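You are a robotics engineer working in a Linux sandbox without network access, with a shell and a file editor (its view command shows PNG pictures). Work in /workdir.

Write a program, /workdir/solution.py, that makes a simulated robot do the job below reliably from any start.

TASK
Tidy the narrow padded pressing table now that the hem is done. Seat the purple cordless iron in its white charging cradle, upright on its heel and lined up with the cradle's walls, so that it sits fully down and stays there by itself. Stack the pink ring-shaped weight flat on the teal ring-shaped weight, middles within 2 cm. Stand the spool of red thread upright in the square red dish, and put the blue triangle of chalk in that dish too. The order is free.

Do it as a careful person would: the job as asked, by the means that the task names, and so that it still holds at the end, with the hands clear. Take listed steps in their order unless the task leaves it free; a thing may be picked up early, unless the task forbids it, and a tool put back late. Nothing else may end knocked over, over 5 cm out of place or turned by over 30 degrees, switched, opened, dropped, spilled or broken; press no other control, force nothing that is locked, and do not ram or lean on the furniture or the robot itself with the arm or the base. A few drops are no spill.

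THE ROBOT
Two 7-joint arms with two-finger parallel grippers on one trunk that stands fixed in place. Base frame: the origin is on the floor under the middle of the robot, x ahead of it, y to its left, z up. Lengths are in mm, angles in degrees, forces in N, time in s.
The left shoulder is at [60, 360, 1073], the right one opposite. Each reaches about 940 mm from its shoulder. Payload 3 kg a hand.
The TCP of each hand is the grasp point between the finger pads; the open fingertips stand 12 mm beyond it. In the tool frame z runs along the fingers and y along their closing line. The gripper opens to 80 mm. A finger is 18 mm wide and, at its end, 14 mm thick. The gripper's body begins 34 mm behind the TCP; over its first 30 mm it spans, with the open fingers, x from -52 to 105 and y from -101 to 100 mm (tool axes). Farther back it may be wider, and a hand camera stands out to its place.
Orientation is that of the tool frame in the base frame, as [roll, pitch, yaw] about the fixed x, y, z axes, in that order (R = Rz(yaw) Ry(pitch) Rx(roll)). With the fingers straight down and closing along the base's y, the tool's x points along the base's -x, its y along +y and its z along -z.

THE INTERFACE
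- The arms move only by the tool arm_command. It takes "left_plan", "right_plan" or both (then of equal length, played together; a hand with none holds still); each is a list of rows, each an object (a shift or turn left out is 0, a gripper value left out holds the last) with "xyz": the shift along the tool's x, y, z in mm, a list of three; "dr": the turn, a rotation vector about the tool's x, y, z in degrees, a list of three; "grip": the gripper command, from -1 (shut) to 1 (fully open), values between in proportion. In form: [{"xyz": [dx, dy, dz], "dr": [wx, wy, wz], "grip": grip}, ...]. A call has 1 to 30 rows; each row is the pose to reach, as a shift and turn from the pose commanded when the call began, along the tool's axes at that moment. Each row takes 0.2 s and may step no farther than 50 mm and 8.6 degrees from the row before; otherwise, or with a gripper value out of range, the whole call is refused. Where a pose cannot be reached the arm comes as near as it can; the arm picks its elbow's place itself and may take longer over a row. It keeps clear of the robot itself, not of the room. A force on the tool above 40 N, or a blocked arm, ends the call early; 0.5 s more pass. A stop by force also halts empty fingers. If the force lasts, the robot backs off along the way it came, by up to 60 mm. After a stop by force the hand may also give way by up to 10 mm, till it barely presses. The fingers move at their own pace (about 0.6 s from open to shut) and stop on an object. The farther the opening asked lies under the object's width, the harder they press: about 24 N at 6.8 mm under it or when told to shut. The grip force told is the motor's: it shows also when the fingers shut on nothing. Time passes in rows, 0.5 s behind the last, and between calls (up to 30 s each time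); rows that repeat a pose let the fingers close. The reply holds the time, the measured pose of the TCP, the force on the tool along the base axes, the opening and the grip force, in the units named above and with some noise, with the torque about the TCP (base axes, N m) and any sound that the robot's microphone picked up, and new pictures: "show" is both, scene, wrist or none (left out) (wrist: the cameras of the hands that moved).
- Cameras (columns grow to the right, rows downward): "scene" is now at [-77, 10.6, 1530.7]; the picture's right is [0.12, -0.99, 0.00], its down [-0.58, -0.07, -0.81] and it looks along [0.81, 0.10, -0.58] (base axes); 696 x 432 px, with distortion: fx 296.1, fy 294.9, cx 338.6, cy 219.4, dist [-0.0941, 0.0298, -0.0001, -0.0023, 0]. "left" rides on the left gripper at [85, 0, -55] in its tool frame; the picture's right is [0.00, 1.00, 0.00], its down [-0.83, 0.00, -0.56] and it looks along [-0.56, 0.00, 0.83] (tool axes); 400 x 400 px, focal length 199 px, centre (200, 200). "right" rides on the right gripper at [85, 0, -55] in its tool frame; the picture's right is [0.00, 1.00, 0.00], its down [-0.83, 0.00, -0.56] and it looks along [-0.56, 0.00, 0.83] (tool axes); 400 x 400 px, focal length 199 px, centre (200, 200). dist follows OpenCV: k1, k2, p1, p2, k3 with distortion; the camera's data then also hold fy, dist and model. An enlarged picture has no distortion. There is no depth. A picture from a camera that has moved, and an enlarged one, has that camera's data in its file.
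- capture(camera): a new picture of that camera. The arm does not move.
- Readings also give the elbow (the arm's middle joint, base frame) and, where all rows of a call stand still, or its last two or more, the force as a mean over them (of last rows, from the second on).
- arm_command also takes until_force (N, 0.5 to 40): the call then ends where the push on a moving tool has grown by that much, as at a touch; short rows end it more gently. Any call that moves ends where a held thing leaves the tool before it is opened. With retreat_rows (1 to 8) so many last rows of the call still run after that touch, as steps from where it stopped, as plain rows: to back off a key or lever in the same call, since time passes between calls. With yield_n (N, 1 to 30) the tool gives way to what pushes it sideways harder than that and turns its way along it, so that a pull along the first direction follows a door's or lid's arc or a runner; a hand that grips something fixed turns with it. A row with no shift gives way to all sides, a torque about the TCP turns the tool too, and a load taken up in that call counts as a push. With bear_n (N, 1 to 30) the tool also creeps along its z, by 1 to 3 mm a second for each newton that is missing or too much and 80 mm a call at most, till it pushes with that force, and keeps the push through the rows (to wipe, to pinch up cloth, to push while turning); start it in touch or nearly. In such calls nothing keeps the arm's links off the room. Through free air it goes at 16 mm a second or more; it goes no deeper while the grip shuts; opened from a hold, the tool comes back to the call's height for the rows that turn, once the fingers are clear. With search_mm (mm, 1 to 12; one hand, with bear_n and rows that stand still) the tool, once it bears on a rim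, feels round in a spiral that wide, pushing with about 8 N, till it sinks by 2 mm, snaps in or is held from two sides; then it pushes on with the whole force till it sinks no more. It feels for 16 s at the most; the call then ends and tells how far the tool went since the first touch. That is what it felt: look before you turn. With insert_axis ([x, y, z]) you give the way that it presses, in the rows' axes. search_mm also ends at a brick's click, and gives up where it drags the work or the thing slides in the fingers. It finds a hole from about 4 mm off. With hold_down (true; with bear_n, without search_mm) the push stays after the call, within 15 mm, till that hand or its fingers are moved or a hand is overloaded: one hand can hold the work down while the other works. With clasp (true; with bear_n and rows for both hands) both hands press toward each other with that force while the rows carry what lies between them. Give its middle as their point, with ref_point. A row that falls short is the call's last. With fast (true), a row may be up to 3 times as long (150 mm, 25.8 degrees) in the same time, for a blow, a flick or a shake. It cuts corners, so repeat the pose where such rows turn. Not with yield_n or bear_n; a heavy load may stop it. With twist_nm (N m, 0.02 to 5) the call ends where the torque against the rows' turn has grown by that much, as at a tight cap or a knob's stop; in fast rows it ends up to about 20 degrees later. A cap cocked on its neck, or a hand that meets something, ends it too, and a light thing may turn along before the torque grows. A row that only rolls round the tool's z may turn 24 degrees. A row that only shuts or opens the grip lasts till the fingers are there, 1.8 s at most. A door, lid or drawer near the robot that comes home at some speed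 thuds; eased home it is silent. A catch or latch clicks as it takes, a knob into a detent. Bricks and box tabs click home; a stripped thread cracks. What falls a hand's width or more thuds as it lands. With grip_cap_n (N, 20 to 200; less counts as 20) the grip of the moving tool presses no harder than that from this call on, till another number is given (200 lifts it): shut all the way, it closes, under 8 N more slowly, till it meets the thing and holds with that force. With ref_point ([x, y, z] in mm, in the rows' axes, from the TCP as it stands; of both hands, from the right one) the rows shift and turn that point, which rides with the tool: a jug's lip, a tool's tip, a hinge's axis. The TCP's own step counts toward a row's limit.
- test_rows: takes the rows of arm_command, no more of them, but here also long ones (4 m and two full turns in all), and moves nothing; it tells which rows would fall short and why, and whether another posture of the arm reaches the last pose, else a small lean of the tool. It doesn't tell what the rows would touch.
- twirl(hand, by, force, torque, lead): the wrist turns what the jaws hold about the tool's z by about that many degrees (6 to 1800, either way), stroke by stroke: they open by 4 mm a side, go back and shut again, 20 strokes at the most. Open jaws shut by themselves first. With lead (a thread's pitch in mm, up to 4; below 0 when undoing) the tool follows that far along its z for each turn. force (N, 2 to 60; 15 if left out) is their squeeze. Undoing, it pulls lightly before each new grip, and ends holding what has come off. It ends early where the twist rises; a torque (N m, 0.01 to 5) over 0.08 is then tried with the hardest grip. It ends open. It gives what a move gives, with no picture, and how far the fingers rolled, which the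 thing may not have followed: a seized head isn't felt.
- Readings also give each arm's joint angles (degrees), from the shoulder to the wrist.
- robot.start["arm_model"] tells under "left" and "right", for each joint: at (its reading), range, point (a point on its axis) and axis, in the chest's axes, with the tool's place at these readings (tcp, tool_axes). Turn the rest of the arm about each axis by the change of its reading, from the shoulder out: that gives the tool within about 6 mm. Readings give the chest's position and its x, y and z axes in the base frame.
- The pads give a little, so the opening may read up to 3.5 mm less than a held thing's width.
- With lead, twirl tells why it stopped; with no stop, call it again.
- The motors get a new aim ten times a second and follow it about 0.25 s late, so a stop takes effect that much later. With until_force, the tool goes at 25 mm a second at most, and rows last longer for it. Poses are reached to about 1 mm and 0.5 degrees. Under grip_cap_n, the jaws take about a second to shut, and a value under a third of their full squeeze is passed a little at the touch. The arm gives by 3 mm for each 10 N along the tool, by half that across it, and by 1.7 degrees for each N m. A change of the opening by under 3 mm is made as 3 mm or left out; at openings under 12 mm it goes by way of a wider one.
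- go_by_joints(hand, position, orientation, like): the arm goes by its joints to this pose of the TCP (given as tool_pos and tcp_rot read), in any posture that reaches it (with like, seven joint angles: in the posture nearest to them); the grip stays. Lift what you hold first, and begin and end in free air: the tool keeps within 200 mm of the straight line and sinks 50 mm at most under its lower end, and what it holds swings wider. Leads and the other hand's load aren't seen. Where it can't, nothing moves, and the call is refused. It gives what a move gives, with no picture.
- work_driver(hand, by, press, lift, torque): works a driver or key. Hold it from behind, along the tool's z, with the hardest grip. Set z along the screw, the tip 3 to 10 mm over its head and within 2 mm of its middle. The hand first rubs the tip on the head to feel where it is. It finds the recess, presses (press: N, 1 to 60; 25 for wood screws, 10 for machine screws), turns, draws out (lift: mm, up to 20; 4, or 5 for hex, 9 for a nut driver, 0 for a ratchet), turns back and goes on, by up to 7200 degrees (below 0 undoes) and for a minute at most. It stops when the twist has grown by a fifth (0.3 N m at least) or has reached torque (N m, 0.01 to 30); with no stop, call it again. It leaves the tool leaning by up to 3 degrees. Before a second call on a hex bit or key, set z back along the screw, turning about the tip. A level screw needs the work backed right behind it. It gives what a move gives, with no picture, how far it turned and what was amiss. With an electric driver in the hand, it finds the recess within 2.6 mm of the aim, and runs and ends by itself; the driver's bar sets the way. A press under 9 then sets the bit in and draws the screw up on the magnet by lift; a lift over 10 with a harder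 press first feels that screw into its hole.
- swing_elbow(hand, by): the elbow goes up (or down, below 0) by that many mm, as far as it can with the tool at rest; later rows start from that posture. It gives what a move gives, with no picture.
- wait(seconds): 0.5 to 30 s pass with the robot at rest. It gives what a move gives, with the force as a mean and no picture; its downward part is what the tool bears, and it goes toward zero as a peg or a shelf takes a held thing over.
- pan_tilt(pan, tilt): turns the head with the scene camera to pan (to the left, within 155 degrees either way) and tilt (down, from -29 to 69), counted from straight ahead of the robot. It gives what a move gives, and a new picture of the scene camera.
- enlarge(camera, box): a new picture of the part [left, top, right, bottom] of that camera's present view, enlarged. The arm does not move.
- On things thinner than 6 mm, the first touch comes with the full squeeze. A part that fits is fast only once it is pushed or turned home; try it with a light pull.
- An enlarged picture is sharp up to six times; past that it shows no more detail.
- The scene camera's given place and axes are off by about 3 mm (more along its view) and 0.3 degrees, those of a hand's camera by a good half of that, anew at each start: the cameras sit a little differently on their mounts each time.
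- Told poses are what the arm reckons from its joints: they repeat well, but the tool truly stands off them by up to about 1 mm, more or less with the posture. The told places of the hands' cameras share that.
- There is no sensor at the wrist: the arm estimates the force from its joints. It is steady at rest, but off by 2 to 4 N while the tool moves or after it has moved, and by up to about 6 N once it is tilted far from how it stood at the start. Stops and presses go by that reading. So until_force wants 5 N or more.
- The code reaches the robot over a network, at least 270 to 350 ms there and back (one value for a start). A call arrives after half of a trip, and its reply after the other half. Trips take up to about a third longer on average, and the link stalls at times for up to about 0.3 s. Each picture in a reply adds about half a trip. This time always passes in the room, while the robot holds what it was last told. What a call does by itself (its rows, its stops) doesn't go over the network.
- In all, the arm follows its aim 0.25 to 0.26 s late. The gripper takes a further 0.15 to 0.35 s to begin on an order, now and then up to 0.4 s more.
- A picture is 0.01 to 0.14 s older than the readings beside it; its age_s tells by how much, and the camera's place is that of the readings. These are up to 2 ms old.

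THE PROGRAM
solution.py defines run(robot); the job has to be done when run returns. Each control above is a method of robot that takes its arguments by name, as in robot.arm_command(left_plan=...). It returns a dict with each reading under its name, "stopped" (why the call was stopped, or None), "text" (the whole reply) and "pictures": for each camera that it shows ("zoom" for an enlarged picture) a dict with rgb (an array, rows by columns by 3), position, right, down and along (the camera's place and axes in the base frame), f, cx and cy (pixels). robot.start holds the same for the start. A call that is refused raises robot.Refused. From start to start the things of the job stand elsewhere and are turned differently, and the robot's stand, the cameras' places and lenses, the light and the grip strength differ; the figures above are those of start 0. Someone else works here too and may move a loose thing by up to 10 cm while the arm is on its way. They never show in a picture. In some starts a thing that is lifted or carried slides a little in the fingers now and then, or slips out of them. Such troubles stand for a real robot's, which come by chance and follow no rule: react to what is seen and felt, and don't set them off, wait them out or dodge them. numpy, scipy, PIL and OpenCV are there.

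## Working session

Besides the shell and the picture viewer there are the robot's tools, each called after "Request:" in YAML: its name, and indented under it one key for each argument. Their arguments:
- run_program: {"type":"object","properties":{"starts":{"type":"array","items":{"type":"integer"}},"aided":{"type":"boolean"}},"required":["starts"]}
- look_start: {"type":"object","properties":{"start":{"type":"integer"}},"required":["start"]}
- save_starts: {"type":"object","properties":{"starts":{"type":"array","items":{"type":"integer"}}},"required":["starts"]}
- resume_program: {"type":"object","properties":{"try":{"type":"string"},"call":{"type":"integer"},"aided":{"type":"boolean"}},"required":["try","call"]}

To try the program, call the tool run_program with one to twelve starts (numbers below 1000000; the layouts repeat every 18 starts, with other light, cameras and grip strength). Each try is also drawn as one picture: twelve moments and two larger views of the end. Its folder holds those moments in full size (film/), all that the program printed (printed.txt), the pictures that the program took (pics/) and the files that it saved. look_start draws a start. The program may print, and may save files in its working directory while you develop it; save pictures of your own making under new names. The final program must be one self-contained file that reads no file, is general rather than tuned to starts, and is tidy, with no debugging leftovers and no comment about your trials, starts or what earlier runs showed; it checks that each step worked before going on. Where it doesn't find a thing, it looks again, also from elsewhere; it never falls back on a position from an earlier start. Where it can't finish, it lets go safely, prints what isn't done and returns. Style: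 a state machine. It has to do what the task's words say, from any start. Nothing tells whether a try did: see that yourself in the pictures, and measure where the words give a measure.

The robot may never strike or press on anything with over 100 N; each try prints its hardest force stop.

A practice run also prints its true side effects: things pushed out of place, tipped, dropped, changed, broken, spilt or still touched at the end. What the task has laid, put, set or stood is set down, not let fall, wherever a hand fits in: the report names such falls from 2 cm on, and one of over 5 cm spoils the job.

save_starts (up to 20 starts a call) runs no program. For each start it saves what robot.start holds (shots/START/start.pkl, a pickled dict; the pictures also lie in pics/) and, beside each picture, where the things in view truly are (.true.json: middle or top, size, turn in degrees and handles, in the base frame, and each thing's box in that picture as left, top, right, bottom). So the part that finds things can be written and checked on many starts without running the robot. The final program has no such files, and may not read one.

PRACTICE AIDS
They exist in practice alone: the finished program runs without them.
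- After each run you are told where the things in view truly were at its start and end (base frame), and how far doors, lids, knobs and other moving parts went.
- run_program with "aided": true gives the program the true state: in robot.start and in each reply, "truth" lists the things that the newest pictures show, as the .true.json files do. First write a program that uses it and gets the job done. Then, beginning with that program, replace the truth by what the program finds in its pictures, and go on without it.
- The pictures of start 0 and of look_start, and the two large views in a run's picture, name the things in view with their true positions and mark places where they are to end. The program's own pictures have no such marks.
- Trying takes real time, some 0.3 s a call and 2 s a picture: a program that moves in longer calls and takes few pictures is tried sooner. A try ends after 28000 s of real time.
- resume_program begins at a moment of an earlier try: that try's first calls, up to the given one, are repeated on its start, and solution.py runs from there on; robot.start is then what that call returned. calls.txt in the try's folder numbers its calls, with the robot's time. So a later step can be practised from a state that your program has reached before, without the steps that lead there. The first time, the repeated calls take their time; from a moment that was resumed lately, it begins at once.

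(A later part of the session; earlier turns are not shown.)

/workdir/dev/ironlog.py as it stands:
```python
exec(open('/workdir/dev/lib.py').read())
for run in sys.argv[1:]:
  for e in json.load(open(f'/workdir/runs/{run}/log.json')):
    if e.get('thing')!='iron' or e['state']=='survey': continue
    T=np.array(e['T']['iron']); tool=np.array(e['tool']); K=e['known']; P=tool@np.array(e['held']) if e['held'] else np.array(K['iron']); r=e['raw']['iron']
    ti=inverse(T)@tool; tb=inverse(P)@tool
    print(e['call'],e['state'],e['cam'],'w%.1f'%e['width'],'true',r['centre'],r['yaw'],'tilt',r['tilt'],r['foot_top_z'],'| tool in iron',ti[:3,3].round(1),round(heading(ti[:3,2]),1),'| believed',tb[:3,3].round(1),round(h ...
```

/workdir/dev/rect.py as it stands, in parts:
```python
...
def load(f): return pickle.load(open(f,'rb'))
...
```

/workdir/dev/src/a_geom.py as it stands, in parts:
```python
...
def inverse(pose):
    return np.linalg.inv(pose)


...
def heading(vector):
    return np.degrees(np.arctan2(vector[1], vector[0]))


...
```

```bash
cd /workdir; export OMP_NUM_THREADS=1; python3 dev/ironlog.py 027_start65 027_start67 2>&1 | cut -c1-220; for r in 027_start65 027_start67; do echo $r; head -50 runs/$r/forces.txt | cut -c1-230; done
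```

```text
8 sight_cradle zoom w79.9 true [545.0, -9.0, 1022.0] -83.0 tilt 0 [897.0, 1147.0] | tool in iron [ -95.2 -140.1  186.2] 90.6 | believed [ -98.1 -131.2  186.2] 90.2
9 sight_cradle zoom w79.9 true [545.0, -9.0, 1022.0] -83.0 tilt 0 [897.0, 1147.0] | tool in iron [ -95.2 -140.1  186.2] 90.6 | believed [ -98.1 -131.2  186.2] 90.2
12 approach right w61.0 true [545.0, -9.0, 1022.0] -83.0 tilt 0 [897.0, 1147.0] | tool in iron [ -19.5 -130.   136.3] 90.5 | believed [ -22.3 -121.6  136.3] 90.1
16 reach zoom w61.0 true [545.0, -9.0, 1022.0] -83.0 tilt 0 [897.0, 1147.0] | tool in iron [-23.  -68.5 127.8] 92.3 | believed [-23.1 -66.4 127.8] 90.2
18 reach zoom w61.0 true [545.0, -9.0, 1022.0] -83.0 tilt 0 [897.0, 1147.0] | tool in iron [-23.5 -39.1 123.1] 92.2 | believed [-22.5 -37.  123.1] 90.1
20 reach zoom w61.0 true [545.0, -9.0, 1022.0] -83.0 tilt 0 [897.0, 1147.0] | tool in iron [-24.9 -14.2 120.5] 92.2 | believed [-23.  -12.  120.5] 90.1
24 grip zoom w54.4 true [546.0, -7.0, 1022.0] -83.0 tilt 0 [897.0, 1147.0] | tool in iron [-22.3 -12.1 140.5] 91.9 | believed [-22.2  -8.7 140.5] 89.8
26 carry right w56.2 true [545.0, -9.0, 1078.0] -81.0 tilt 6 [949.0, 1208.0] | tool in iron [-24.7  -9.8 145.3] 90.0 | believed [-22.2 -13.  140.9] 89.8
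27 carry zoom w56.2 true [545.0, -9.0, 1078.0] -81.0 tilt 7 [948.0, 1208.0] | tool in iron [-24.7  -9.8 145.3] 90.0 | believed [-22.2 -13.  140.9] 89.8
29 carry right w56.2 true [546.0, -9.0, 1083.0] -81.0 tilt 7 [953.0, 1213.0] | tool in iron [-24.8 -10.4 144.3] 90.0 | believed [-22.2 -11.4 146.4] 89.8
30 carry zoom w56.2 true [546.0, -9.0, 1083.0] -81.0 tilt 7 [953.0, 1213.0] | tool in iron [-24.8 -10.4 144.3] 90.0 | believed [-22.  -11.3 147.3] 89.8
32 carry right w56.2 true [546.0, -9.0, 1088.0] -81.0 tilt 7 [959.0, 1218.0] | tool in iron [-25.1 -10.5 144.6] 90.0 | believed [-21.7 -10.4 149.8] 89.5
33 carry zoom w56.2 true [546.0, -9.0, 1088.0] -81.0 tilt 7 [959.0, 1218.0] | tool in iron [-25.1 -10.5 144.6] 90.0 | believed [-22.1 -10.4 146.5] 89.5
35 carry right w56.2 true [653.0, 63.0, 1086.0] -83.0 tilt 3 [959.0, 1214.0] | tool in iron [-23.9 -10.1 146.2] 90.1 | believed [-21.8 -10.6 149.1] 89.5
36 carry zoom w56.2 true [653.0, 63.0, 1086.0] -83.0 tilt 3 [959.0, 1214.0] | tool in iron [-23.9 -10.1 146.2] 90.1 | believed [-21.7 -10.6 146.2] 89.5
38 carry right w54.8 true [731.0, 118.0, 1086.0] -84.0 tilt 5 [957.0, 1216.0] | tool in iron [-20.7 -10.5 146.7] 90.1 | believed [-21.5 -11.7 147.9] 89.4
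39 carry zoom w54.8 true [731.0, 118.0, 1086.0] -84.0 tilt 5 [957.0, 1216.0] | tool in iron [-20.7 -10.5 146.7] 90.1 | believed [-21.  -11.7 149.4] 89.4
42 lower right w54.4 true [730.0, 116.0, 1053.0] -84.0 tilt 1 [927.0, 1180.0] | tool in iron [-21.6  -9.6 145.4] 90.0 | believed [-21.3 -12.5 145.3] 89.5
43 lower zoom w54.4 true [730.0, 116.0, 1053.0] -84.0 tilt 1 [927.0, 1180.0] | tool in iron [-21.6  -9.6 145.4] 90.0 | believed [-21.4 -12.6 142.8] 89.5
46 recover right w57.7 true [730.0, 114.0, 1052.0] -84.0 tilt 0 [927.0, 1177.0] | tool in iron [-24.1 -10.5 142. ] 89.9 | believed [-20.1 -12.7 142. ] 89.4
51 inspect right w61.0 true [730.0, 115.0, 1052.0] -84.0 tilt 0 [927.0, 1177.0] | tool in iron [ -25.1 -122.2  135.4] 90.2 | believed [ -23.  -124.3  135.4] 89.7
8 sight_cradle zoom w80.1 true [565.0, -133.0, 1022.0] -94.0 tilt 0 [897.0, 1147.0] | tool in iron [-101.3 -134.4  186.4] 91.7 | believed [-100.2 -131.3  186.4] 89.9
9 sight_cradle zoom w80.1 true [565.0, -133.0, 1022.0] -94.0 tilt 0 [897.0, 1147.0] | tool in iron [-101.3 -134.4  186.4] 91.7 | believed [-100.2 -131.3  186.4] 89.9
12 approach right w61.1 true [565.0, -133.0, 1022.0] -94.0 tilt 0 [897.0, 1147.0] | tool in iron [ -23.6 -121.9  135.5] 92.0 | believed [ -22.1 -121.3  135.5] 90.2
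16 reach zoom w61.1 true [565.0, -133.0, 1022.0] -94.0 tilt 0 [897.0, 1147.0] | tool in iron [-20.6 -67.2 128.1] 90.6 | believed [-22.5 -65.9 128.1] 89.9
18 reach zoom w61.1 true [565.0, -133.0, 1022.0] -94.0 tilt 0 [897.0, 1147.0] | tool in iron [-21.  -38.5 123.8] 90.7 | believed [-22.6 -37.1 123.8] 90.0
20 reach zoom w61.1 true [565.0, -133.0, 1022.0] -94.0 tilt 0 [897.0, 1147.0] | tool in iron [-20.8 -12.9 120.1] 90.6 | believed [-22.  -11.6 120.1] 89.9
24 grip zoom w54.1 true [566.0, -134.0, 1022.0] -94.0 tilt 0 [897.0, 1147.0] | tool in iron [-22.  -11.4 140.3] 90.9 | believed [-22.3  -9.  140.3] 90.2
26 carry right w56.2 true [566.0, -135.0, 1078.0] -93.0 tilt 6 [948.0, 1208.0] | tool in iron [-24.4 -10.8 144.6] 89.9 | believed [-22.3 -12.5 140.3] 90.2
27 carry zoom w56.2 true [566.0, -135.0, 1078.0] -93.0 tilt 6 [948.0, 1208.0] | tool in iron [-24.4 -10.8 144.6] 89.9 | believed [-21.8 -12.5 143.8] 90.2
29 carry right w56.2 true [566.0, -135.0, 1083.0] -93.0 tilt 6 [953.0, 1213.0] | tool in iron [-24.2 -10.6 144.1] 89.9 | believed [-21.3 -11.6 147.2] 90.2
30 carry zoom w56.2 true [566.0, -135.0, 1083.0] -93.0 tilt 6 [953.0, 1213.0] | tool in iron [-24.2 -10.6 144.1] 89.9 | believed [-21.4 -11.6 144.1] 90.2
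32 carry right w56.2 true [685.0, -84.0, 1082.0] -93.0 tilt 3 [954.0, 1210.0] | tool in iron [-23.1  -9.8 145.5] 89.5 | believed [-21.1 -11.4 146.2] 90.2
33 carry zoom w56.2 true [685.0, -84.0, 1082.0] -93.0 tilt 3 [954.0, 1210.0] | tool in iron [-23.1  -9.8 145.5] 89.5 | believed [-21.3 -11.5 144.6] 90.2
35 carry right w56.2 true [772.0, -47.0, 1080.0] -93.0 tilt 1 [955.0, 1206.0] | tool in iron [-22.8 -10.6 147.8] 89.5 | believed [-21.2 -10.4 146. ] 90.2
36 carry zoom w56.2 true [772.0, -47.0, 1080.0] -93.0 tilt 1 [955.0, 1206.0] | tool in iron [-22.8 -10.6 147.8] 89.5 | believed [-21.2 -10.4 146.1] 90.2
39 lower right w56.2 true [774.0, -48.0, 1065.0] -93.0 tilt 2 [939.0, 1192.0] | tool in iron [-22.1 -10.4 146.4] 89.5 | believed [-21.3  -8.1 144.9] 90.2
40 lower zoom w56.2 true [774.0, -48.0, 1065.0] -93.0 tilt 2 [939.0, 1192.0] | tool in iron [-22.1 -10.4 146.4] 89.5 | believed [-21.   -8.1 144.3] 90.2
42 lower right w56.2 true [774.0, -48.0, 1080.0] -94.0 tilt 1 [954.0, 1207.0] | tool in iron [-22.5 -10.2 147.1] 90.0 | believed [-20.8  -8.4 145.8] 90.2
43 lower zoom w56.2 true [774.0, -48.0, 1080.0] -94.0 tilt 1 [954.0, 1207.0] | tool in iron [-22.5 -10.2 147.1] 90.0 | believed [-20.6  -8.4 143.9] 90.2
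46 lower right w56.2 true [774.0, -47.0, 1052.0] -93.0 tilt 0 [927.0, 1178.0] | tool in iron [-21.9  -9.7 147.1] 89.5 | believed [-20.4  -7.8 145.1] 90.2
47 lower zoom w56.2 true [774.0, -47.0, 1052.0] -93.0 tilt 0 [927.0, 1178.0] | tool in iron [-21.9  -9.7 147.1] 89.5 | believed [-20.3  -7.8 143.7] 90.2
50 recover right w59.3 true [774.0, -49.0, 1052.0] -94.0 tilt 0 [927.0, 1177.0] | tool in iron [-24.2 -11.4 141.8] 90.1 | believed [-20.8  -9.2 141.8] 89.9
55 inspect right w62.1 true [771.0, -47.0, 1052.0] -96.0 tilt 0 [927.0, 1177.0] | tool in iron [ -19.  -123.6  136.8] 92.2 | believed [ -22.1 -123.7  136.8] 90.0
027_start65
5 sight_cradle arm_command [430.4, -360.0, 1249.7] [180.0, 0.0, -180.0] [2.1, 1.6, 0.5] [-0.19, 0.13, 0.02] 79.9 0.0 None
6 sight_cradle go_by_joints [375.2, -9.9, 1157.8] [179.5, -82.0, 7.7] [-1.8, 0.2, -0.9] [0.03, -0.13, 0.05] 79.9 0.1 None
7 sight_cradle arm_command [394.3, 68.4, 1083.2] [-179.9, -81.9, 7.5] [-2.0, -1.8, 0.1] [-0.07, -0.1, 0.14] 79.9 0.3 None
10 approach arm_command [413.7, -5.8, 1033.1] [-179.1, -82.1, 6.5] [-1.5, 1.1, 0.5] [-0.03, 0.01, -0.04] 79.9 0.0 None
11 approach arm_command [413.6, -5.5, 1033.3] [-179.2, -82.0, 6.7] [-1.5, 1.0, 0.5] [-0.03, 0.01, -0.03] 61.0 0.0 None
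13 approach arm_command [414.2, -5.7, 1033.0] [-179.1, -82.0, 6.6] [-0.7, 0.7, 0.2] [-0.09, 0.08, -0.06] 61.0 0.0 None
14 reach arm_command [420.3, -4.1, 1032.1] [-179.3, -82.1, 8.1] [-0.2, 0.8, 0.1] [-0.1, 0.07, -0.07] 61.0 0.1 None
15 reach arm_command [474.2, 5.5, 1024.8] [-179.3, -82.1, 8.6] [-1.4, 0.8, 0.9] [-0.13, -0.05, -0.09] 61.0 0.1 None
17 reach arm_command [503.3, 9.6, 1020.1] [177.0, -82.0, 12.2] [-2.7, -1.2, -0.2] [0.04, -0.09, 0.13] 61.0 0.1 None
19 reach arm_command [527.9, 14.0, 1017.5] [-179.4, -82.1, 8.6] [-2.5, -0.4, -0.1] [0.03, -0.16, 0.0] 61.0 0.0 None
21 grip arm_command [528.1, 13.5, 1017.6] [-179.2, -82.1, 8.4] [-2.0, -0.9, 0.2] [0.02, -0.12, -0.02] 57.0 0.3 None
22 grip arm_command [531.2, 13.8, 1037.3] [152.0, -89.8, 37.1] [-2.0, -1.5, -0.2] [0.02, -0.06, 0.0] 57.4 0.7 None
23 grip arm_command [531.3, 13.7, 1037.5] [160.1, -89.9, 28.8] [-2.6, -3.1, 0.6] [-0.01, -0.09, -0.08] 54.4 30.3 None
25 carry arm_command [531.5, 13.9, 1098.3] [-148.7, -89.5, -22.3] [-2.8, 0.6, -7.2] [0.04, 0.33, -0.14] 56.2 30.4 None
28 carry arm_command [531.8, 13.9, 1102.3] [172.6, -89.9, 16.4] [-2.7, 0.6, -7.5] [0.05, 0.33, -0.08] 56.2 29.9 None
31 carry arm_command [531.7, 14.1, 1107.6] [161.7, -89.9, 27.3] [-2.2, 0.3, -7.7] [-0.01, 0.29, -0.14] 56.2 30.0 None
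34 carry arm_command [640.1, 85.5, 1107.2] [-98.7, -86.3, -74.2] [-2.0, -1.1, -8.5] [0.04, 0.25, 0.01] 56.2 30.4 None
37 carry arm_command [718.4, 137.5, 1107.7] [-88.7, -82.9, -85.2] [-2.8, 1.4, -8.7] [-0.06, 0.13, -0.1] 54.8 30.5 None
40 lower arm_command [718.8, 137.3, 1108.3] [-101.0, -85.6, -73.0] [-2.4, 0.5, -8.9] [0.01, 0.21, 0.01] 54.8 30.1 None
41 lower arm_command [718.2, 136.5, 1073.4] [-108.6, -86.5, -65.4] [-2.1, -0.8, -6.3] [-0.09, 0.08, 0.0] 54.4 29.8 stopped in row 27 (right hand): the force on the tool changed by as much as was asked; the commanded pose now lies 
44 release arm_command [717.9, 136.4, 1072.9] [-108.5, -86.2, -65.5] [-3.4, 0.4, -2.9] [0.06, 0.13, 0.03] 57.4 0.0 None
45 withdraw arm_command [717.0, 136.9, 1069.0] [-170.7, -85.8, -3.4] [-2.7, -0.8, 1.1] [-0.04, 0.1, 0.1] 57.7 0.6 stopped in row 6 (right hand): the force on the tool changed by as much as was asked; the commanded pose now lies on
47 withdraw arm_command [714.6, 138.5, 1046.8] [-179.2, -81.9, 5.8] [-0.6, -1.9, 3.0] [-0.12, 0.11, 0.02] 58.1 1.1 None
48 withdraw arm_command [714.5, 139.8, 1046.4] [-179.1, -81.9, 5.7] [-1.0, 0.5, 2.4] [-0.08, 0.08, -0.08] 61.0 0.0 None
49 withdraw arm_command [665.7, 133.2, 1054.4] [-179.0, -81.9, 5.6] [-1.5, 0.6, -1.0] [0.0, -0.24, -0.02] 61.0 0.0 None
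50 withdraw arm_command [605.8, 127.2, 1062.4] [-179.3, -82.0, 5.5] [-0.3, 0.2, 0.8] [-0.02, -0.04, -0.07] 61.0 0.1 None
52 survey arm_command [429.9, 127.0, 1202.1] [-179.4, -82.0, 5.7] [-1.9, 0.0, 1.5] [0.08, 0.11, -0.07] 61.0 0.0 None
53 survey go_by_joints [429.8, -360.6, 1250.0] [179.7, 0.1, 179.9] [0.8, -0.1, -0.9] [-0.03, 0.04, 0.02] 61.0 0.1 None
54 survey arm_command [430.0, -360.3, 1250.0] [179.8, 0.1, 180.0] [2.0, 1.1, -0.3] [-0.26, 0.14, 0.06] 61.0 0.2 None
56 approach arm_command [347.6, 144.8, 1009.5] [-179.8, -0.2, 165.3] [1.9, 1.2, -0.4] [-0.07, 0.08, -0.01] 61.0 0.1 None
57 approach arm_command [347.8, 144.5, 1009.6] [-179.8, -0.2, 165.3] [1.8, 1.3, -0.3] [-0.12, 0.07, 0.0] 54.0 0.1 None
59 reach arm_command [352.6, 148.7, 1010.8] [180.0, 0.3, 161.2] [1.1, 1.5, -1.2] [-0.27, 0.08, -0.06] 54.0 0.1 None
60 reach arm_command [352.0, 149.1, 951.4] [-179.8, -0.2, 161.2] [1.3, 0.6, -0.7] [-0.12, -0.06, 0.11] 54.0 0.2 None
62 reach arm_command [352.0, 148.9, 910.8] [179.8, 0.0, 161.1] [2.3, -0.6, -0.2] [-0.01, 0.21, 0.06] 54.0 0.2 None
64 grip arm_command [352.0, 148.7, 910.7] [179.8, 0.0, 161.1] [2.3, -0.6, -0.1] [0.0, 0.21, 0.07] 37.4 29.4 None
66 carry arm_command [351.5, 149.0, 954.6] [179.8, 0.0, 161.1] [1.5, -0.3, -1.4] [-0.02, 0.14, -0.05] 37.4 30.3 None
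68 carry arm_command [332.9, 39.5, 955.1] [179.8, -0.1, -173.5] [2.6, 0.9, 1.7] [-0.09, 0.24, -0.05] 37.4 29.9 None
70 lower arm_command [330.9, 38.1, 954.9] [179.8, -0.1, -173.0] [2.4, 0.7, 0.9] [-0.22, 0.27, 0.05] 37.4 30.4 None
71 lower arm_command [332.8, 38.1, 914.3] [179.8, -0.1, -173.0] [1.4, 0.7, 0.5] [-0.15, 0.16, -0.07] 37.4 30.2 stopped in row 28 (right hand): the force on the tool changed by as much as was asked; the commanded pose now lies on t
73 release arm_command [332.7, 38.1, 914.4] [179.9, 0.4, -173.0] [1.0, 0.6, 0.2] [0.01, 0.1, 0.05] 44.4 0.0 None
74 withdraw arm_command [332.7, 38.1, 1022.2] [179.9, 0.4, -173.0] [1.3, -0.4, -0.2] [-0.14, 0.07, 0.01] 44.4 0.0 None
76 survey arm_command [432.5, -359.8, 1249.4] [-180.0, 0.1, -179.6] [1.4, 0.3, 1.3] [-0.15, 0.15, 0.05] 44.4 0.1 None
78 approach arm_command [447.5, -49.1, 1034.9] [-180.0, -0.2, 179.7] [1.4, 0.5, 0.4] [-0.22, 0.05, -0.05] 44.4 0.0 None
79 approach arm_command [446.9, -49.0, 1034.5] [-180.0, -0.3, 179.7] [1.1, 0.9, 0.3] [-0.1, 0.01, -0.03] 60.3 0.0 None
81 reach arm_command [448.3, -51.5, 1034.6] [180.0, -0.3, -179.8] [0.8, 1.3, 0.2] [-0.26, 0.05, 0.13] 60.3 0.1 None
82 reach arm_command [448.1, -52.3, 974.2] [-180.0, 0.2, -179.8] [1.6, 0.6, 0.6] [-0.1, 0.09, 0.06] 60.3 0.1 None
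84 reach arm_command [449.0, -51.1, 935.3] [-180.0, 0.2, 179.7] [0.9, 0.9, 2.1] [-0.26, 0.11, 0.06] 60.3 0.1 None
86 grip arm_command [449.0, -51.1, 935.1] [-180.0, 0.2, 179.7] [0.9, 0.9, 2.0] [-0.26, 0.1, 0.06] 30.3 29.9 None
88 carry arm_command [448.6, -51.1, 978.5] [-180.0, 0.2, 179.6] [1.7, 0.0, 0.2] [-0.12, 0.19, -0.13] 30.3 29.4 None
90 carry arm_command [367.9, 51.0, 978.7] [180.0, 0.1, 177.2] [2.0, 0.5, 0.6] [-0.15, 0.1, -0.05] 30.3 29.6 None
027_start67
5 sight_cradle arm_command [430.3, -359.5, 1249.8] [-180.0, 0.0, -180.0] [0.5, -0.3, 1.3] [0.02, 0.11, -0.09] 80.1 0.0 None
6 sight_cradle go_by_joints [406.1, -98.6, 1157.9] [179.8, -82.1, -2.0] [1.5, -0.1, 0.5] [-0.17, -0.08, -0.15] 80.1 0.1 None
7 sight_cradle arm_command [438.0, -22.6, 1083.4] [-179.9, -82.1, -2.4] [1.5, -0.8, 1.3] [-0.14, -0.06, -0.07] 80.1 0.1 None
10 approach arm_command [445.1, -101.2, 1032.4] [-179.3, -81.7, -2.6] [0.5, -0.3, 0.4] [-0.16, -0.12, -0.28] 80.1 0.0 None
11 approach arm_command [445.0, -101.0, 1032.5] [-179.6, -81.6, -2.4] [1.3, -0.6, 0.3] [-0.17, -0.12, -0.27] 61.1 0.1 None
13 approach arm_command [444.7, -100.9, 1032.5] [-179.6, -81.6, -2.4] [0.7, -1.0, 0.1] [-0.01, -0.1, 0.0] 61.1 0.1 None
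14 reach arm_command [444.8, -104.8, 1031.8] [-179.8, -82.1, -3.5] [1.9, -0.1, 0.1] [0.07, -0.1, -0.07] 61.1 0.1 None
15 reach arm_command [499.4, -107.8, 1025.1] [-179.8, -82.1, -3.6] [1.3, 0.0, 1.2] [-0.04, -0.06, -0.16] 61.1 0.1 None
17 reach arm_command [528.1, -109.4, 1020.8] [-179.7, -82.1, -3.6] [1.0, 0.4, 1.1] [-0.21, 0.08, -0.13] 61.1 0.0 None
19 reach arm_command [553.6, -111.4, 1017.1] [-179.7, -82.1, -3.7] [0.2, 0.9, 0.9] [-0.09, -0.06, -0.32] 61.1 0.1 None
21 grip arm_command [553.3, -111.0, 1017.2] [-179.6, -82.1, -3.7] [0.4, 0.9, 1.0] [-0.09, -0.04, -0.32] 56.9 0.1 None
22 grip arm_command [556.1, -110.8, 1037.5] [-151.6, -89.9, -31.3] [2.0, 1.1, -0.3] [-0.18, -0.09, -0.26] 56.7 0.1 None
23 grip arm_command [556.2, -111.3, 1037.3] [-20.1, -90.0, -163.0] [1.5, 0.4, 0.9] [-0.27, -0.07, -0.36] 54.1 31.2 None
25 carry arm_command [556.5, -110.1, 1097.6] [156.5, -89.7, 20.4] [0.7, -0.1, -9.7] [-0.15, -0.09, -0.17] 56.2 30.5 None
28 carry arm_command [556.7, -110.3, 1102.1] [158.9, -89.7, 18.0] [2.0, 0.1, -9.4] [0.17, -0.1, -0.22] 56.2 31.2 None
31 carry arm_command [676.4, -60.4, 1102.5] [-99.5, -87.0, -84.0] [1.4, -0.1, -8.7] [0.06, -0.08, -0.16] 56.2 30.7 None
34 carry arm_command [762.6, -23.7, 1102.8] [-88.2, -84.2, -95.3] [1.2, -0.7, -8.8] [-0.22, -0.05, -0.13] 56.2 30.6 None
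37 lower arm_command [764.9, -25.4, 1102.3] [-84.0, -84.9, -99.5] [1.9, 0.1, -8.7] [-0.14, 0.06, -0.32] 56.2 31.0 None
38 lower arm_command [764.8, -25.4, 1086.4] [-87.6, -85.4, -95.9] [1.7, 0.4, -4.8] [0.02, 0.16, -0.11] 56.2 31.0 stopped in row 15 (right hand): the force on the tool changed by as much as was asked; the commanded pose now lies on
41 lower arm_command [765.4, -24.8, 1102.1] [-84.5, -85.1, -99.5] [1.8, -0.6, -8.1] [0.0, 0.12, 0.08] 56.2 31.0 None
44 lower arm_command [765.3, -23.6, 1101.5] [-89.5, -84.3, -94.0] [2.5, 0.6, -9.2] [-0.06, 0.06, -0.16] 56.2 31.1 None
45 lower arm_command [765.5, -24.6, 1074.1] [-89.4, -84.2, -94.1] [2.9, 0.0, -4.3] [0.0, 0.14, -0.09] 56.2 30.8 stopped in row 22 (right hand): the force on the tool changed by as much as was asked; the commanded pose now lies on 
48 release arm_command [765.7, -24.4, 1073.8] [-90.1, -84.2, -93.4] [2.1, -1.2, -2.3] [-0.16, -0.02, 0.18] 59.0 0.1 None
49 withdraw arm_command [764.3, -24.1, 1068.8] [-152.5, -85.4, -31.5] [1.5, 0.3, -2.5] [-0.04, -0.08, -0.27] 59.3 0.4 stopped in row 5 (right hand): the force on the tool changed by as much as was asked; the commanded pose now lie
51 withdraw arm_command [757.9, -22.8, 1047.8] [-178.2, -81.5, -5.8] [1.8, -2.5, 2.1] [-0.18, -0.01, -0.16] 59.3 1.4 None
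52 withdraw arm_command [757.9, -22.7, 1047.7] [-178.0, -81.5, -5.9] [1.9, -2.5, 2.3] [-0.19, -0.02, -0.15] 59.5 1.3 None
53 withdraw arm_command [708.6, -17.8, 1054.3] [179.4, -82.0, -3.1] [1.8, -1.1, 0.6] [-0.14, -0.07, 0.03] 62.1 0.2 None
54 withdraw arm_command [650.1, -15.2, 1063.8] [179.4, -82.0, -3.2] [1.8, -0.1, 0.1] [-0.22, -0.09, -0.23] 62.1 0.0 None
56 survey arm_command [430.6, -15.8, 1201.1] [179.0, -81.9, -2.8] [2.9, -0.7, 0.3] [-0.07, -0.02, -0.02] 62.1 0.1 None
57 survey go_by_joints [430.0, -360.7, 1250.1] [179.9, -0.2, 179.9] [-0.6, -0.3, 0.8] [0.06, 0.11, 0.04] 62.1 0.0 None
58 survey arm_command [430.2, -360.7, 1250.1] [-180.0, -0.2, 180.0] [-0.4, -0.6, 0.6] [0.13, -0.04, 0.04] 62.1 0.0 None
60 approach arm_command [482.2, -51.3, 1009.6] [179.8, 0.1, -147.2] [-0.9, -0.8, 1.0] [0.17, -0.03, 0.01] 80.1 0.1 None
61 approach arm_command [482.3, -51.5, 1009.6] [179.8, 0.1, -147.2] [-0.8, -0.9, 0.9] [0.18, -0.03, 0.02] 54.1 0.1 None
63 approach arm_command [483.3, -51.6, 1010.7] [179.8, 0.0, -146.7] [-1.0, -1.1, -1.0] [0.22, -0.12, -0.12] 54.1 0.0 None
65 reach arm_command [483.4, -51.4, 1010.7] [-179.8, -0.2, -146.2] [-1.6, -0.8, 0.6] [0.18, -0.04, 0.01] 54.1 0.0 None
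66 reach arm_command [482.4, -51.6, 951.5] [-179.9, 0.3, -146.2] [-1.7, -0.3, -1.9] [-0.07, -0.27, 0.09] 54.1 0.1 None
68 reach arm_command [483.1, -51.2, 910.6] [180.0, 0.2, -145.2] [-0.5, -0.3, 0.9] [0.07, -0.06, -0.06] 54.1 0.2 None
70 grip arm_command [483.7, -51.5, 910.8] [179.8, -0.2, -145.1] [-2.2, -1.2, 1.7] [0.01, -0.15, 0.07] 36.4 31.1 None
72 carry arm_command [482.9, -51.2, 954.3] [179.7, -0.2, -145.1] [-0.5, -1.1, -2.9] [0.17, 0.02, -0.09] 36.4 30.5 None
74 carry arm_command [353.7, -39.7, 954.1] [179.6, 0.0, 179.6] [-0.2, -2.5, -1.9] [0.37, 0.04, 0.09] 36.4 30.8 None
76 carry arm_command [339.9, -55.7, 954.0] [-180.0, -0.7, 176.3] [0.1, 0.4, -1.2] [0.04, -0.02, 0.17] 36.4 30.7 None
78 lower arm_command [339.7, -55.7, 954.2] [180.0, -0.7, 176.4] [0.0, -0.5, -1.0] [0.1, -0.08, 0.15] 36.4 30.6 None
79 lower arm_command [340.5, -55.3, 915.0] [179.7, -0.6, 176.5] [-2.0, -1.4, -0.5] [0.24, -0.04, 0.04] 36.4 30.5 stopped in row 28 (left hand): the force on the tool changed by as much as was asked; the commanded pose now lies on 
81 release arm_command [340.5, -55.2, 915.0] [179.6, -0.6, 176.5] [-1.8, -2.6, 0.0] [0.32, -0.11, 0.08] 43.4 0.0 None
82 withdraw arm_command [341.0, -54.5, 1022.6] [179.7, -0.6, 176.5] [-0.5, -2.7, -2.1] [0.28, -0.09, -0.11] 43.4 0.0 None
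84 survey arm_command [429.6, 359.7, 1249.3] [-179.9, -0.2, -179.8] [-0.8, -1.5, 1.1] [0.14, 0.03, 0.0] 43.4 0.1 None
86 approach arm_command [463.6, -131.3, 1033.7] [-180.0, -0.2, 180.0] [-0.1, -0.7, 1.3] [0.08, 0.04, -0.03] 62.1 0.0 None
87 approach arm_command [463.9, -131.4, 1033.9] [-180.0, -0.2, 180.0] [-0.3, -0.8, 1.1] [0.08, 0.02, -0.04] 59.0 0.1 None
89 reach arm_command [464.7, -131.7, 1035.0] [180.0, 0.3, -180.0] [-0.5, -0.1, 0.9] [0.01, -0.17, 0.02] 59.0 0.0 None
90 reach arm_command [464.6, -131.2, 974.5] [180.0, -0.2, -180.0] [0.1, -0.1, 1.3] [0.07, -0.1, -0.07] 59.0 0.1 None
```

```bash
cd /workdir; export OMP_NUM_THREADS=1; cat > dev/rollstat.py <<'E'
exec(open('/workdir/dev/lib.py').read())
import glob,os
for d in sorted(glob.glob('/workdir/runs/0*')):
  if int(os.path.basename(d)[:3])<int(sys.argv[1]) or not os.path.exists(d+'/log.json'): continue
  L=[e for e in json.load(open(d+'/log.json')) if e.get('thing')=='iron' and e['state'] in('grip','carry','lower')]
  if len(L)<3: continue
  out=[]
  for e in (L[0],L[1],L[-1]):
    T=np.array(e['T']['iron']); tool=np.array(e['tool']); ti=inverse(T)@tool
    out.append('%s %.1f w%.1f t%d'%(ti[:3,3].round(1),heading(ti[:3,2]),e['width'],e['raw']['iron']['tilt']))
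  F=''
  if os.path.exists(d+'/forces.txt'):
    F=[l for l in open(d+'/forces.txt') if ' carry ' in l][0].split(']')[-1].split()[1]
  print(os.path.basename(d),F,' | '.join(out))
E
python3 dev/rollstat.py 17
```

```text
017_start30  [-22.5  -9.4 140.3] 89.5 w54.3 t0 | [-21.7  -9.5 139.8] 89.5 w54.1 t0 | [-22.   -9.4 139.8] 89.8 w54.1 t0
018_start23  [-21.9 -10.2 140.8] 90.0 w54.1 t0 | [-21.6 -11.  140.9] 90.0 w54.1 t0 | [-22.  -10.8 141.1] 90.1 w54.1 t0
018_start35  [-22.2 -10.4 140.5] 89.7 w53.9 t0 | [-22.4 -10.3 140. ] 89.8 w53.9 t0 | [-22.  -10.5 140.6] 89.9 w53.9 t0
018_start36  [-22.5 -11.  140.2] 89.4 w54.2 t0 | [-25.2 -11.5 143.2] 90.4 w55.9 t6 | [-24.1 -11.7 142.6] 90.5 w55.0 t3
018_start37  [-22.2  -9.1 141.3] 90.5 w54.2 t0 | [-21.4  -9.2 140.9] 90.6 w53.9 t0 | [-22.4  -9.6 141.4] 90.7 w53.9 t0
018_start38  [-22.7 -12.  140.8] 92.2 w54.5 t0 | [-21.9 -11.7 139.9] 92.1 w54.5 t0 | [-22.  -13.1 141.3] 90.0 w54.1 t0
018_start39  [-22.4 -11.7 140.5] 90.8 w54.2 t0 | [-23.  -11.  140.7] 90.7 w54.2 t0 | [-22.7 -12.7 140.5] 91.3 w54.2 t0
018_start40  [-22.8  -9.7 140.4] 89.1 w54.1 t0 | [-22.1  -9.2 140.4] 89.2 w54.1 t0 | [-22.2  -9.6 140.5] 90.3 w54.1 t0
018_start41  [-21.9  -9.5 140.4] 89.3 w54.0 t0 | [-23.4 -10.  143.6] 90.2 w55.9 t5 | [-23.8 -10.4 143.6] 90.1 w55.9 t6
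018_start42  [-22.7  -9.6 141. ] 90.2 w54.1 t0 | [-21.6  -9.3 140.4] 90.2 w54.1 t0 | [-22.3  -9.7 141.3] 90.2 w54.1 t0
018_start43  [-23.1 -10.9 140.7] 90.3 w54.1 t0 | [-22.7 -10.9 141.1] 90.5 w54.1 t0 | [-22.9 -10.3 140.8] 89.7 w54.1 t0
019_start23 31.9 [-21.6 -10.6 140.3] 89.4 w54.1 t0 | [-21.6 -10.6 140.3] 89.4 w54.1 t0 | [-21.9 -10.8 139.9] 89.6 w54.1 t1
019_start35 31.2 [-21.6 -10.1 140.8] 89.7 w53.9 t0 | [-21.6 -10.1 140.8] 89.7 w53.9 t0 | [-21.7 -10.7 140.6] 89.7 w53.9 t0
019_start36 34.9 [-23.4 -11.2 140.4] 89.5 w54.0 t0 | [-23.4 -11.2 140.4] 89.5 w54.0 t0 | [-22.8 -11.7 140.7] 89.6 w54.0 t0
019_start41 31.1 [-22.4  -8.7 140.3] 88.7 w54.0 t0 | [-22.4  -8.7 140.3] 88.7 w54.0 t0 | [-21.5  -9.2 140.2] 88.8 w54.0 t0
023_start44 24.8 [-22.  -11.6 140.9] 92.7 w54.8 t0 | [-21.8 -11.7 141.1] 92.6 w54.8 t0 | [-22.1 -12.3 140.7] 91.9 w54.5 t0
023_start45 26.9 [-22.  -11.6 141. ] 90.8 w54.3 t0 | [-21.8 -12.5 141.2] 90.8 w54.3 t0 | [-21.9 -12.4 141.1] 91.5 w54.2 t0
023_start46 39.5 [-22.4 -12.5 140.9] 91.5 w54.5 t0 | [-22.5 -12.3 141.2] 91.6 w54.5 t0 | [-22.5 -12.5 140.9] 92.0 w54.5 t0
023_start47 26.1 [-22.8 -11.2 140.4] 89.5 w54.1 t0 | [-22.6 -11.2 140.3] 89.4 w54.1 t0 | [-22.9 -11.8 140.5] 89.2 w54.1 t0
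023_start48 34.7 [-21.4 -10.3 141.1] 90.4 w54.0 t0 | [-22.2 -11.1 141.8] 90.4 w54.0 t0 | [-21.8 -10.6 141. ] 89.4 w54.0 t0
023_start49 25.0 [-21.8 -12.  141. ] 90.4 w54.2 t0 | [-21.4 -12.1 140.8] 90.4 w54.2 t0 | [-21.7 -11.2 141. ] 90.5 w54.2 t0
023_start50 25.3 [-23.2 -12.8 140.6] 91.7 w54.5 t0 | [-23.2 -13.5 140.4] 91.6 w54.5 t0 | [-23.4 -13.  140.4] 91.9 w54.5 t0
023_start51 31.0 [-23.2 -13.2 140.6] 91.3 w54.1 t0 | [-22.8 -13.  140.5] 91.3 w54.1 t0 | [-22.7 -12.8 140.8] 91.2 w54.1 t0
024_start52 23.6 [-22.1 -10.2 140.6] 89.9 w54.0 t0 | [-21.7  -9.8 140.2] 89.8 w54.0 t0 | [-22.3 -10.2 140.5] 90.2 w54.0 t0
024_start53 33.2 [-22.2 -10.2 140.8] 90.6 w54.0 t0 | [-23.4 -10.  140.5] 89.6 w54.0 t0 | [-22.3 -10.3 140.9] 90.5 w54.0 t0
024_start55 24.0 [-21.8 -12.2 141. ] 91.5 w54.5 t0 | [-21.5 -11.9 141.3] 91.6 w54.5 t0 | [-21.8 -12.2 141.2] 92.0 w54.5 t0
025_start104 40.6 [-22.4  -8.7 140.5] 89.0 w54.0 t0 | [-22.1  -8.5 141.1] 89.1 w54.0 t0 | [-22.   -9.  140.5] 89.3 w54.0 t0
025_start125 24.2 [-21.8 -12.3 140.8] 91.5 w54.2 t0 | [-21.8 -13.1 140.5] 91.6 w54.2 t0 | [-22.4 -12.5 140.7] 91.4 w54.2 t0
025_start128 26.0 [-22.5 -10.8 140.5] 90.4 w54.0 t0 | [-21.8 -10.9 140.9] 90.4 w54.0 t0 | [-21.8 -10.8 141. ] 90.6 w54.0 t0
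025_start146 27.3 [-22.3 -12.  141.3] 90.8 w54.1 t0 | [-22.6 -12.5 141.4] 90.9 w54.1 t0 | [-21.9 -12.2 142.1] 90.5 w54.0 t0
025_start54 37.6 [-21.7 -10.9 141.7] 89.7 w54.1 t0 | [-22.4 -10.2 141.7] 89.8 w54.1 t0 | [-21.8 -11.6 141.8] 89.8 w54.1 t1
025_start56 26.1 [-22.6 -11.6 140.8] 91.7 w54.3 t0 | [-22.5 -12.2 140.5] 91.7 w54.3 t0 | [-22.2 -11.7 141.1] 89.6 w54.0 t0
025_start57 30.4 [-22.1 -11.8 141.1] 92.8 w54.7 t0 | [-21.8 -12.3 142.7] 92.8 w54.7 t1 | [-22.6 -12.1 141.7] 92.5 w54.7 t0
025_start58 39.0 [-22.1  -9.1 140.4] 89.9 w53.9 t0 | [-21.9  -7.6 140.5] 89.8 w53.9 t0 | [-22.2  -8.7 140.7] 89.2 w53.9 t0
025_start59 25.8 [-22.  -10.4 141.1] 90.3 w54.0 t0 | [-22.3 -10.5 141. ] 90.4 w54.0 t0 | [-22.4 -11.  141.1] 90.4 w54.0 t0
025_start60 35.9 [-22.4 -10.5 141.5] 90.1 w54.0 t0 | [-22.8 -10.8 140.8] 90.1 w54.0 t0 | [-21.9 -11.3 141. ] 90.6 w54.0 t1
026_start52 24.6 [-22.2  -8.9 141.2] 89.5 w54.0 t0 | [-24.3  -9.5 144.5] 90.5 w55.7 t5 | [-21.6  -9.3 146. ] 90.2 w55.7 t0
026_start53 33.0 [-22.6 -10.7 141.1] 90.1 w54.0 t0 | [-22.9 -11.3 140.7] 90.1 w54.0 t0 | [-22.5 -10.8 141.5] 90.4 w54.0 t0
026_start55 24.1 [-22.2 -12.2 140.5] 91.8 w54.6 t0 | [-22.8 -11.9 139.8] 91.7 w54.6 t0 | [-21.8 -12.4 140.6] 92.0 w54.5 t0
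026_start61 39.0 [-21.5 -11.5 141.1] 90.6 w54.1 t0 | [-22.2 -11.6 141.4] 90.7 w54.1 t0 | [-22.6 -11.9 141.2] 89.4 w54.0 t0
026_start62 36.3 [-22.6  -9.6 140.7] 89.5 w54.0 t0 | [-21.5  -9.1 140.4] 89.5 w54.0 t0 | [-21.6  -9.8 140.6] 89.2 w54.0 t0
027_start52 24.2 [-22.   -9.7 140.8] 90.0 w54.0 t0 | [-22.   -9.5 141.1] 90.0 w54.0 t0 | [-22.4 -10.1 141.1] 89.6 w54.0 t0
027_start63 43.6 [-22.3 -12.  140.6] 90.6 w54.0 t0 | [-21.7 -12.1 140.5] 90.5 w54.0 t0 | [-22.3 -12.2 140.9] 90.5 w54.0 t0
027_start64 37.0 [-22.4 -10.2 141.1] 89.8 w54.1 t0 | [-22.5 -10.5 141. ] 89.8 w54.1 t0 | [-22.7 -10.7 140.5] 90.2 w54.1 t1
027_start65 30.4 [-22.3 -12.1 140.5] 91.9 w54.4 t0 | [-24.7  -9.8 145.3] 90.0 w56.2 t6 | [-21.6  -9.6 145.4] 90.0 w54.4 t1
027_start66 34.4 [-22.7 -12.6 140.8] 91.1 w54.3 t0 | [-23.2 -12.8 140.2] 91.0 w54.3 t0 | [-22.8 -12.7 140.9] 91.3 w54.3 t0
027_start67 30.5 [-22.  -11.4 140.3] 90.9 w54.1 t0 | [-24.4 -10.8 144.6] 89.9 w56.2 t6 | [-21.9  -9.7 147.1] 89.5 w56.2 t0
```

```bash
cd /workdir; export OMP_NUM_THREADS=1; cat dev/lib.py; python3 dev/ironlog.py 026_start52 2>&1 | cut -c1-200 | tail -8; grep -E "release|withdraw" runs/026_start52/forces.txt | head -7 | cut -c1-170
```

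```text
import glob,json,pickle,time,sys,os
import numpy as np,cv2
for f in ('a_geom','b_see'): exec(open(f'/workdir/dev/src/{f}.py').read())
def loadpic(png):
    d=json.load(open(png[:-4]+'.json')); d={k:(np.array(v) if isinstance(v,list) else v) for k,v in d.items()}
    d['rgb']=cv2.imread(png)[:,:,::-1].copy(); return d
NAMES={'cordless iron':'iron','iron charging base':'cradle','red sorting dish':'dish','tailors chalk':'chalk','thread spool':'spool'}
def true_poses(things,prev=None):
    out={}; ws=[t for t in things if t['name']=='pattern weight']
    for t in things:
        n=NAMES.get(t['name'])
        if t['name']=='pattern weight':
            if len(ws)==2: n=['pink ring','teal ring'][ws.index(t)]
            elif prev and 'pink ring' in prev and 'teal ring' in prev: n=min(['pink ring','teal ring'],key=lambda k:np.linalg.norm(prev[k][:3,3]+[0,0,7]-t['centre']))
            else: n='pink ring'
        if n is None: continue
        if n=='cradle': out[n]=placed(*t.get('top',t.get('centre'))[:2],897,t['yaw']); continue
        h={'iron':125,'dish':12.5,'chalk':4,'spool':26}.get(n,7)
        P=placed(*t['centre'][:2],t['centre'][2]-h,t['yaw'])
        if n=='chalk': P=P@shift([0,-3.7,0])
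        out[n]=P
    return out
def tool_of(pic):
    C=np.eye(4); C[:3,:3]=np.column_stack([pic['right'],pic['down'],pic['along']]); C[:3,3]=pic['position']
    M=np.eye(4); M[:3,:3]=np.array([[0,1,0],[-0.8261,0,-0.5635],[-0.5635,0,0.8261]]).T; M[:3,3]=[85,0,-55]
    return C@inverse(M)
def overlay(view,items,screens=[],s=3,box=None):
    im=cv2.resize(view.picture['rgb'][:,:,::-1],None,fx=s,fy=s,interpolation=cv2.INTER_CUBIC)
    for shape,pose,col in items:
        p,n,l,_=view.contour(shape,pose,screens)
        for u,nn,ll in zip(view.pixels(p),n,l):
            t=np.array([-nn[1],nn[0]])*ll*0.25
            cv2.line(im,tuple(np.rint(((u-t)*s-.5)*16).astype(int)),tuple(np.rint(((u+t)*s-.5)*16).astype(int)),col,1,cv2.LINE_AA,4)
    if box is not None: im=im[int(box[1]*s):int(box[3]*s),int(box[0]*s):int(box[2]*s)]
    return im
def err(n,P,T):
    d=(inverse(T)@P); per=SHAPES[n].period
    return np.r_[d[:3,3],wrapped(yaw_of(d),per) if per else 0]
def tile(ims,cols):
    h=max(i.shape[0] for i in ims); w=max(i.shape[1] for i in ims); rows=-(-len(ims)//cols)
    W=np.zeros((h*rows,w*cols,3),np.uint8)
    for k,i in enumerate(ims): W[k//cols*h:k//cols*h+i.shape[0],k%cols*w:k%cols*w+i.shape[1]]=i
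    return W
import hashlib
def dataset(pattern):
    out=[]
    for d in sorted(glob.glob('/workdir/runs/'+pattern)):
        if not os.path.exists(d+'/log.json'): continue
        cache=d+'/md5.json'
        if not os.path.exists(cache): json.dump({hashlib.md5(cv2.imread(f)[:,:,::-1].copy().tobytes()).hexdigest():f for f in glob.glob(d+'/pics/*.png')},open(cache,'w'))
        M=json.load(open(cache))
        for e in json.load(open(d+'/log.json')):
            if e["md5"] not in M or not os.path.exists(M[e["md5"]]): continue
            e['png']=M[e['md5']]; e['run']=os.path.basename(d); e['T']={k:np.array(v) for k,v in e['T'].items()}
            for k in ('tool','held'):
                if e.get(k) is not None: e[k]=np.array(e[k])
            if 'known' in e: e['known']={k:np.array(v) for k,v in e['known'].items()}
            out.append(e)
    return out
def view_of(e):
    pic=loadpic(e['png']); arms=[(np.array(t),w) for t,w in e['arms'].values()] if 'arms' in e else [(e['tool'],e['width'])] if 'tool' in e else []
    e['hand']=any(np.linalg.norm(pic['position']-t[:3,3])<110 for t,w in arms); e['own']='tool' in e and np.linalg.norm(pic['position']-e['tool'][:3,3])<110
    return View(pic,[(t,hand_solids(w)) for t,w in arms] if e['hand'] else [])
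def others(e,n): return [(P,SHAPES[k].solids) for k,P in e['T'].items() if k!=n]
def finger_offset(v,tool,w):
    keep=v.screens; v.screens=[(tool,hand_solids(w)[-1:])]
    m=v.fit(Shape(finger_solids(w)),[tool],[],np.hstack([tool[:3,:3].T,np.zeros((3,3))]),(1.4,0.6,0.25,0.1)); v.screens=keep
    return (inverse(tool)@m.pose)[:3,3],m.score
_CAL={}
def calib(run,side):
    f=f'/workdir/runs/{run}/cal.json'
    if not os.path.exists(f):
        C={}
        for e in dataset(run):
            if e['cam'] in('left','right') and e['state'] in('approach','inspect') and len(C.get(e['cam'],[]))<3:
                T,w=(np.array(e['arms'][e['cam']][0]),e['arms'][e['cam']][1]) if 'arms' in e else (e['tool'],e['width'])
                C.setdefault(e['cam'],[]).append(finger_offset(View(loadpic(e['png'])),T,w)[0])
        json.dump({k:np.median(v,0).tolist() for k,v in C.items()},open(f,'w'))
    return np.array(json.load(open(f)).get(side,[0,0,0])),1
def cview(e):
    v=view_of(e)
    if e['hand']:
        arms=e.get('arms') or {e['side']:[e['tool'],e['width']]}
        side=min(arms,key=lambda k:norm(np.array(arms[k][0])[:3,3]-v.eye)); T=np.array(arms[side][0]); e['camtool']=T; e['camside']=side
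        v.eye=v.eye-T[:3,:3]@calib(e['run'],side)[0]
    return v
142 sight_cradle zoom w61.3 true [758.0, 112.0, 1052.0] -88.0 tilt 0 [927.0, 1177.0] | tool in iron [   2.9 -103.7  187.5] 91.8 | believed [  -2.1 -130.4  187.5] 89.9
144 approach right w61.3 true [758.0, 112.0, 1052.0] -88.0 tilt 0 [927.0, 1177.0] | tool in iron [-17.4 -94.8 135.2] 91.7 | believed [ -22.1 -120.9  135.2] 89.8
153 sight_cradle zoom w61.3 true [758.0, 112.0, 1052.0] -88.0 tilt 0 [927.0, 1177.0] | tool in iron [   2.2 -103.2  186.6] 92.0 | believed [  -2.8 -129.9  186.6] 90.1
154 sight_cradle zoom w61.3 true [758.0, 112.0, 1052.0] -88.0 tilt 0 [927.0, 1177.0] | tool in iron [   2.2 -103.2  186.6] 92.0 | believed [ -2.8 -91.  186.6] 89.1
156 approach right w61.3 true [758.0, 112.0, 1052.0] -88.0 tilt 0 [927.0, 1177.0] | tool in iron [ -15.5 -135.1  135.4] 92.5 | believed [ -22.2 -121.9  135.4] 89.6
165 sight_cradle zoom w61.3 true [758.0, 112.0, 1052.0] -88.0 tilt 0 [927.0, 1177.0] | tool in iron [   2.3 -103.7  186.5] 91.6 | believed [  -2.3 -131.   186.5] 89.8
166 sight_cradle zoom w61.3 true [758.0, 112.0, 1052.0] -88.0 tilt 0 [927.0, 1177.0] | tool in iron [   2.3 -103.7  186.5] 91.6 | believed [  -2.3 -131.   186.5] 89.8
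168 approach right w61.3 true [758.0, 112.0, 1052.0] -88.0 tilt 0 [927.0, 1177.0] | tool in iron [-19.1 -94.5 135.9] 91.7 | believed [ -23.4 -121.1  135.9] 89.9
43 release arm_command [749.4, 133.0, 1073.3] [-82.6, -84.0, -93.6] [3.9, 1.6, 0.5] [-0.12, -0.19, -0.08] 58.8 0.4 None
44 withdraw arm_command [748.3, 133.4, 1069.2] [-130.4, -86.3, -45.6] [2.8, 2.1, -0.2] [-0.09, -0.04, -0.22] 58.8 0.3 stopped in row 5 (right hand): the force on the tool
46 withdraw arm_command [744.0, 134.1, 1048.7] [-177.8, -82.2, 1.8] [3.1, -0.4, 4.1] [-0.1, 0.03, -0.18] 59.1 0.9 None
47 withdraw arm_command [744.0, 134.2, 1048.7] [-178.1, -82.3, 2.1] [2.8, -0.9, 4.3] [-0.08, 0.04, -0.16] 59.1 0.9 None
48 withdraw arm_command [692.7, 132.5, 1054.2] [179.2, -81.8, 4.9] [3.1, 2.3, 1.3] [-0.08, 0.0, -0.17] 61.9 0.1 None
49 withdraw arm_command [634.9, 128.4, 1062.6] [179.7, -82.0, 4.1] [3.8, 2.4, 1.9] [-0.03, 0.02, -0.21] 61.9 0.1 None
69 withdraw arm_command [312.2, 112.7, 1022.0] [179.8, -0.2, -84.8] [1.1, 0.3, 0.6] [0.03, 0.09, -0.12] 0.0 18.4 None
```

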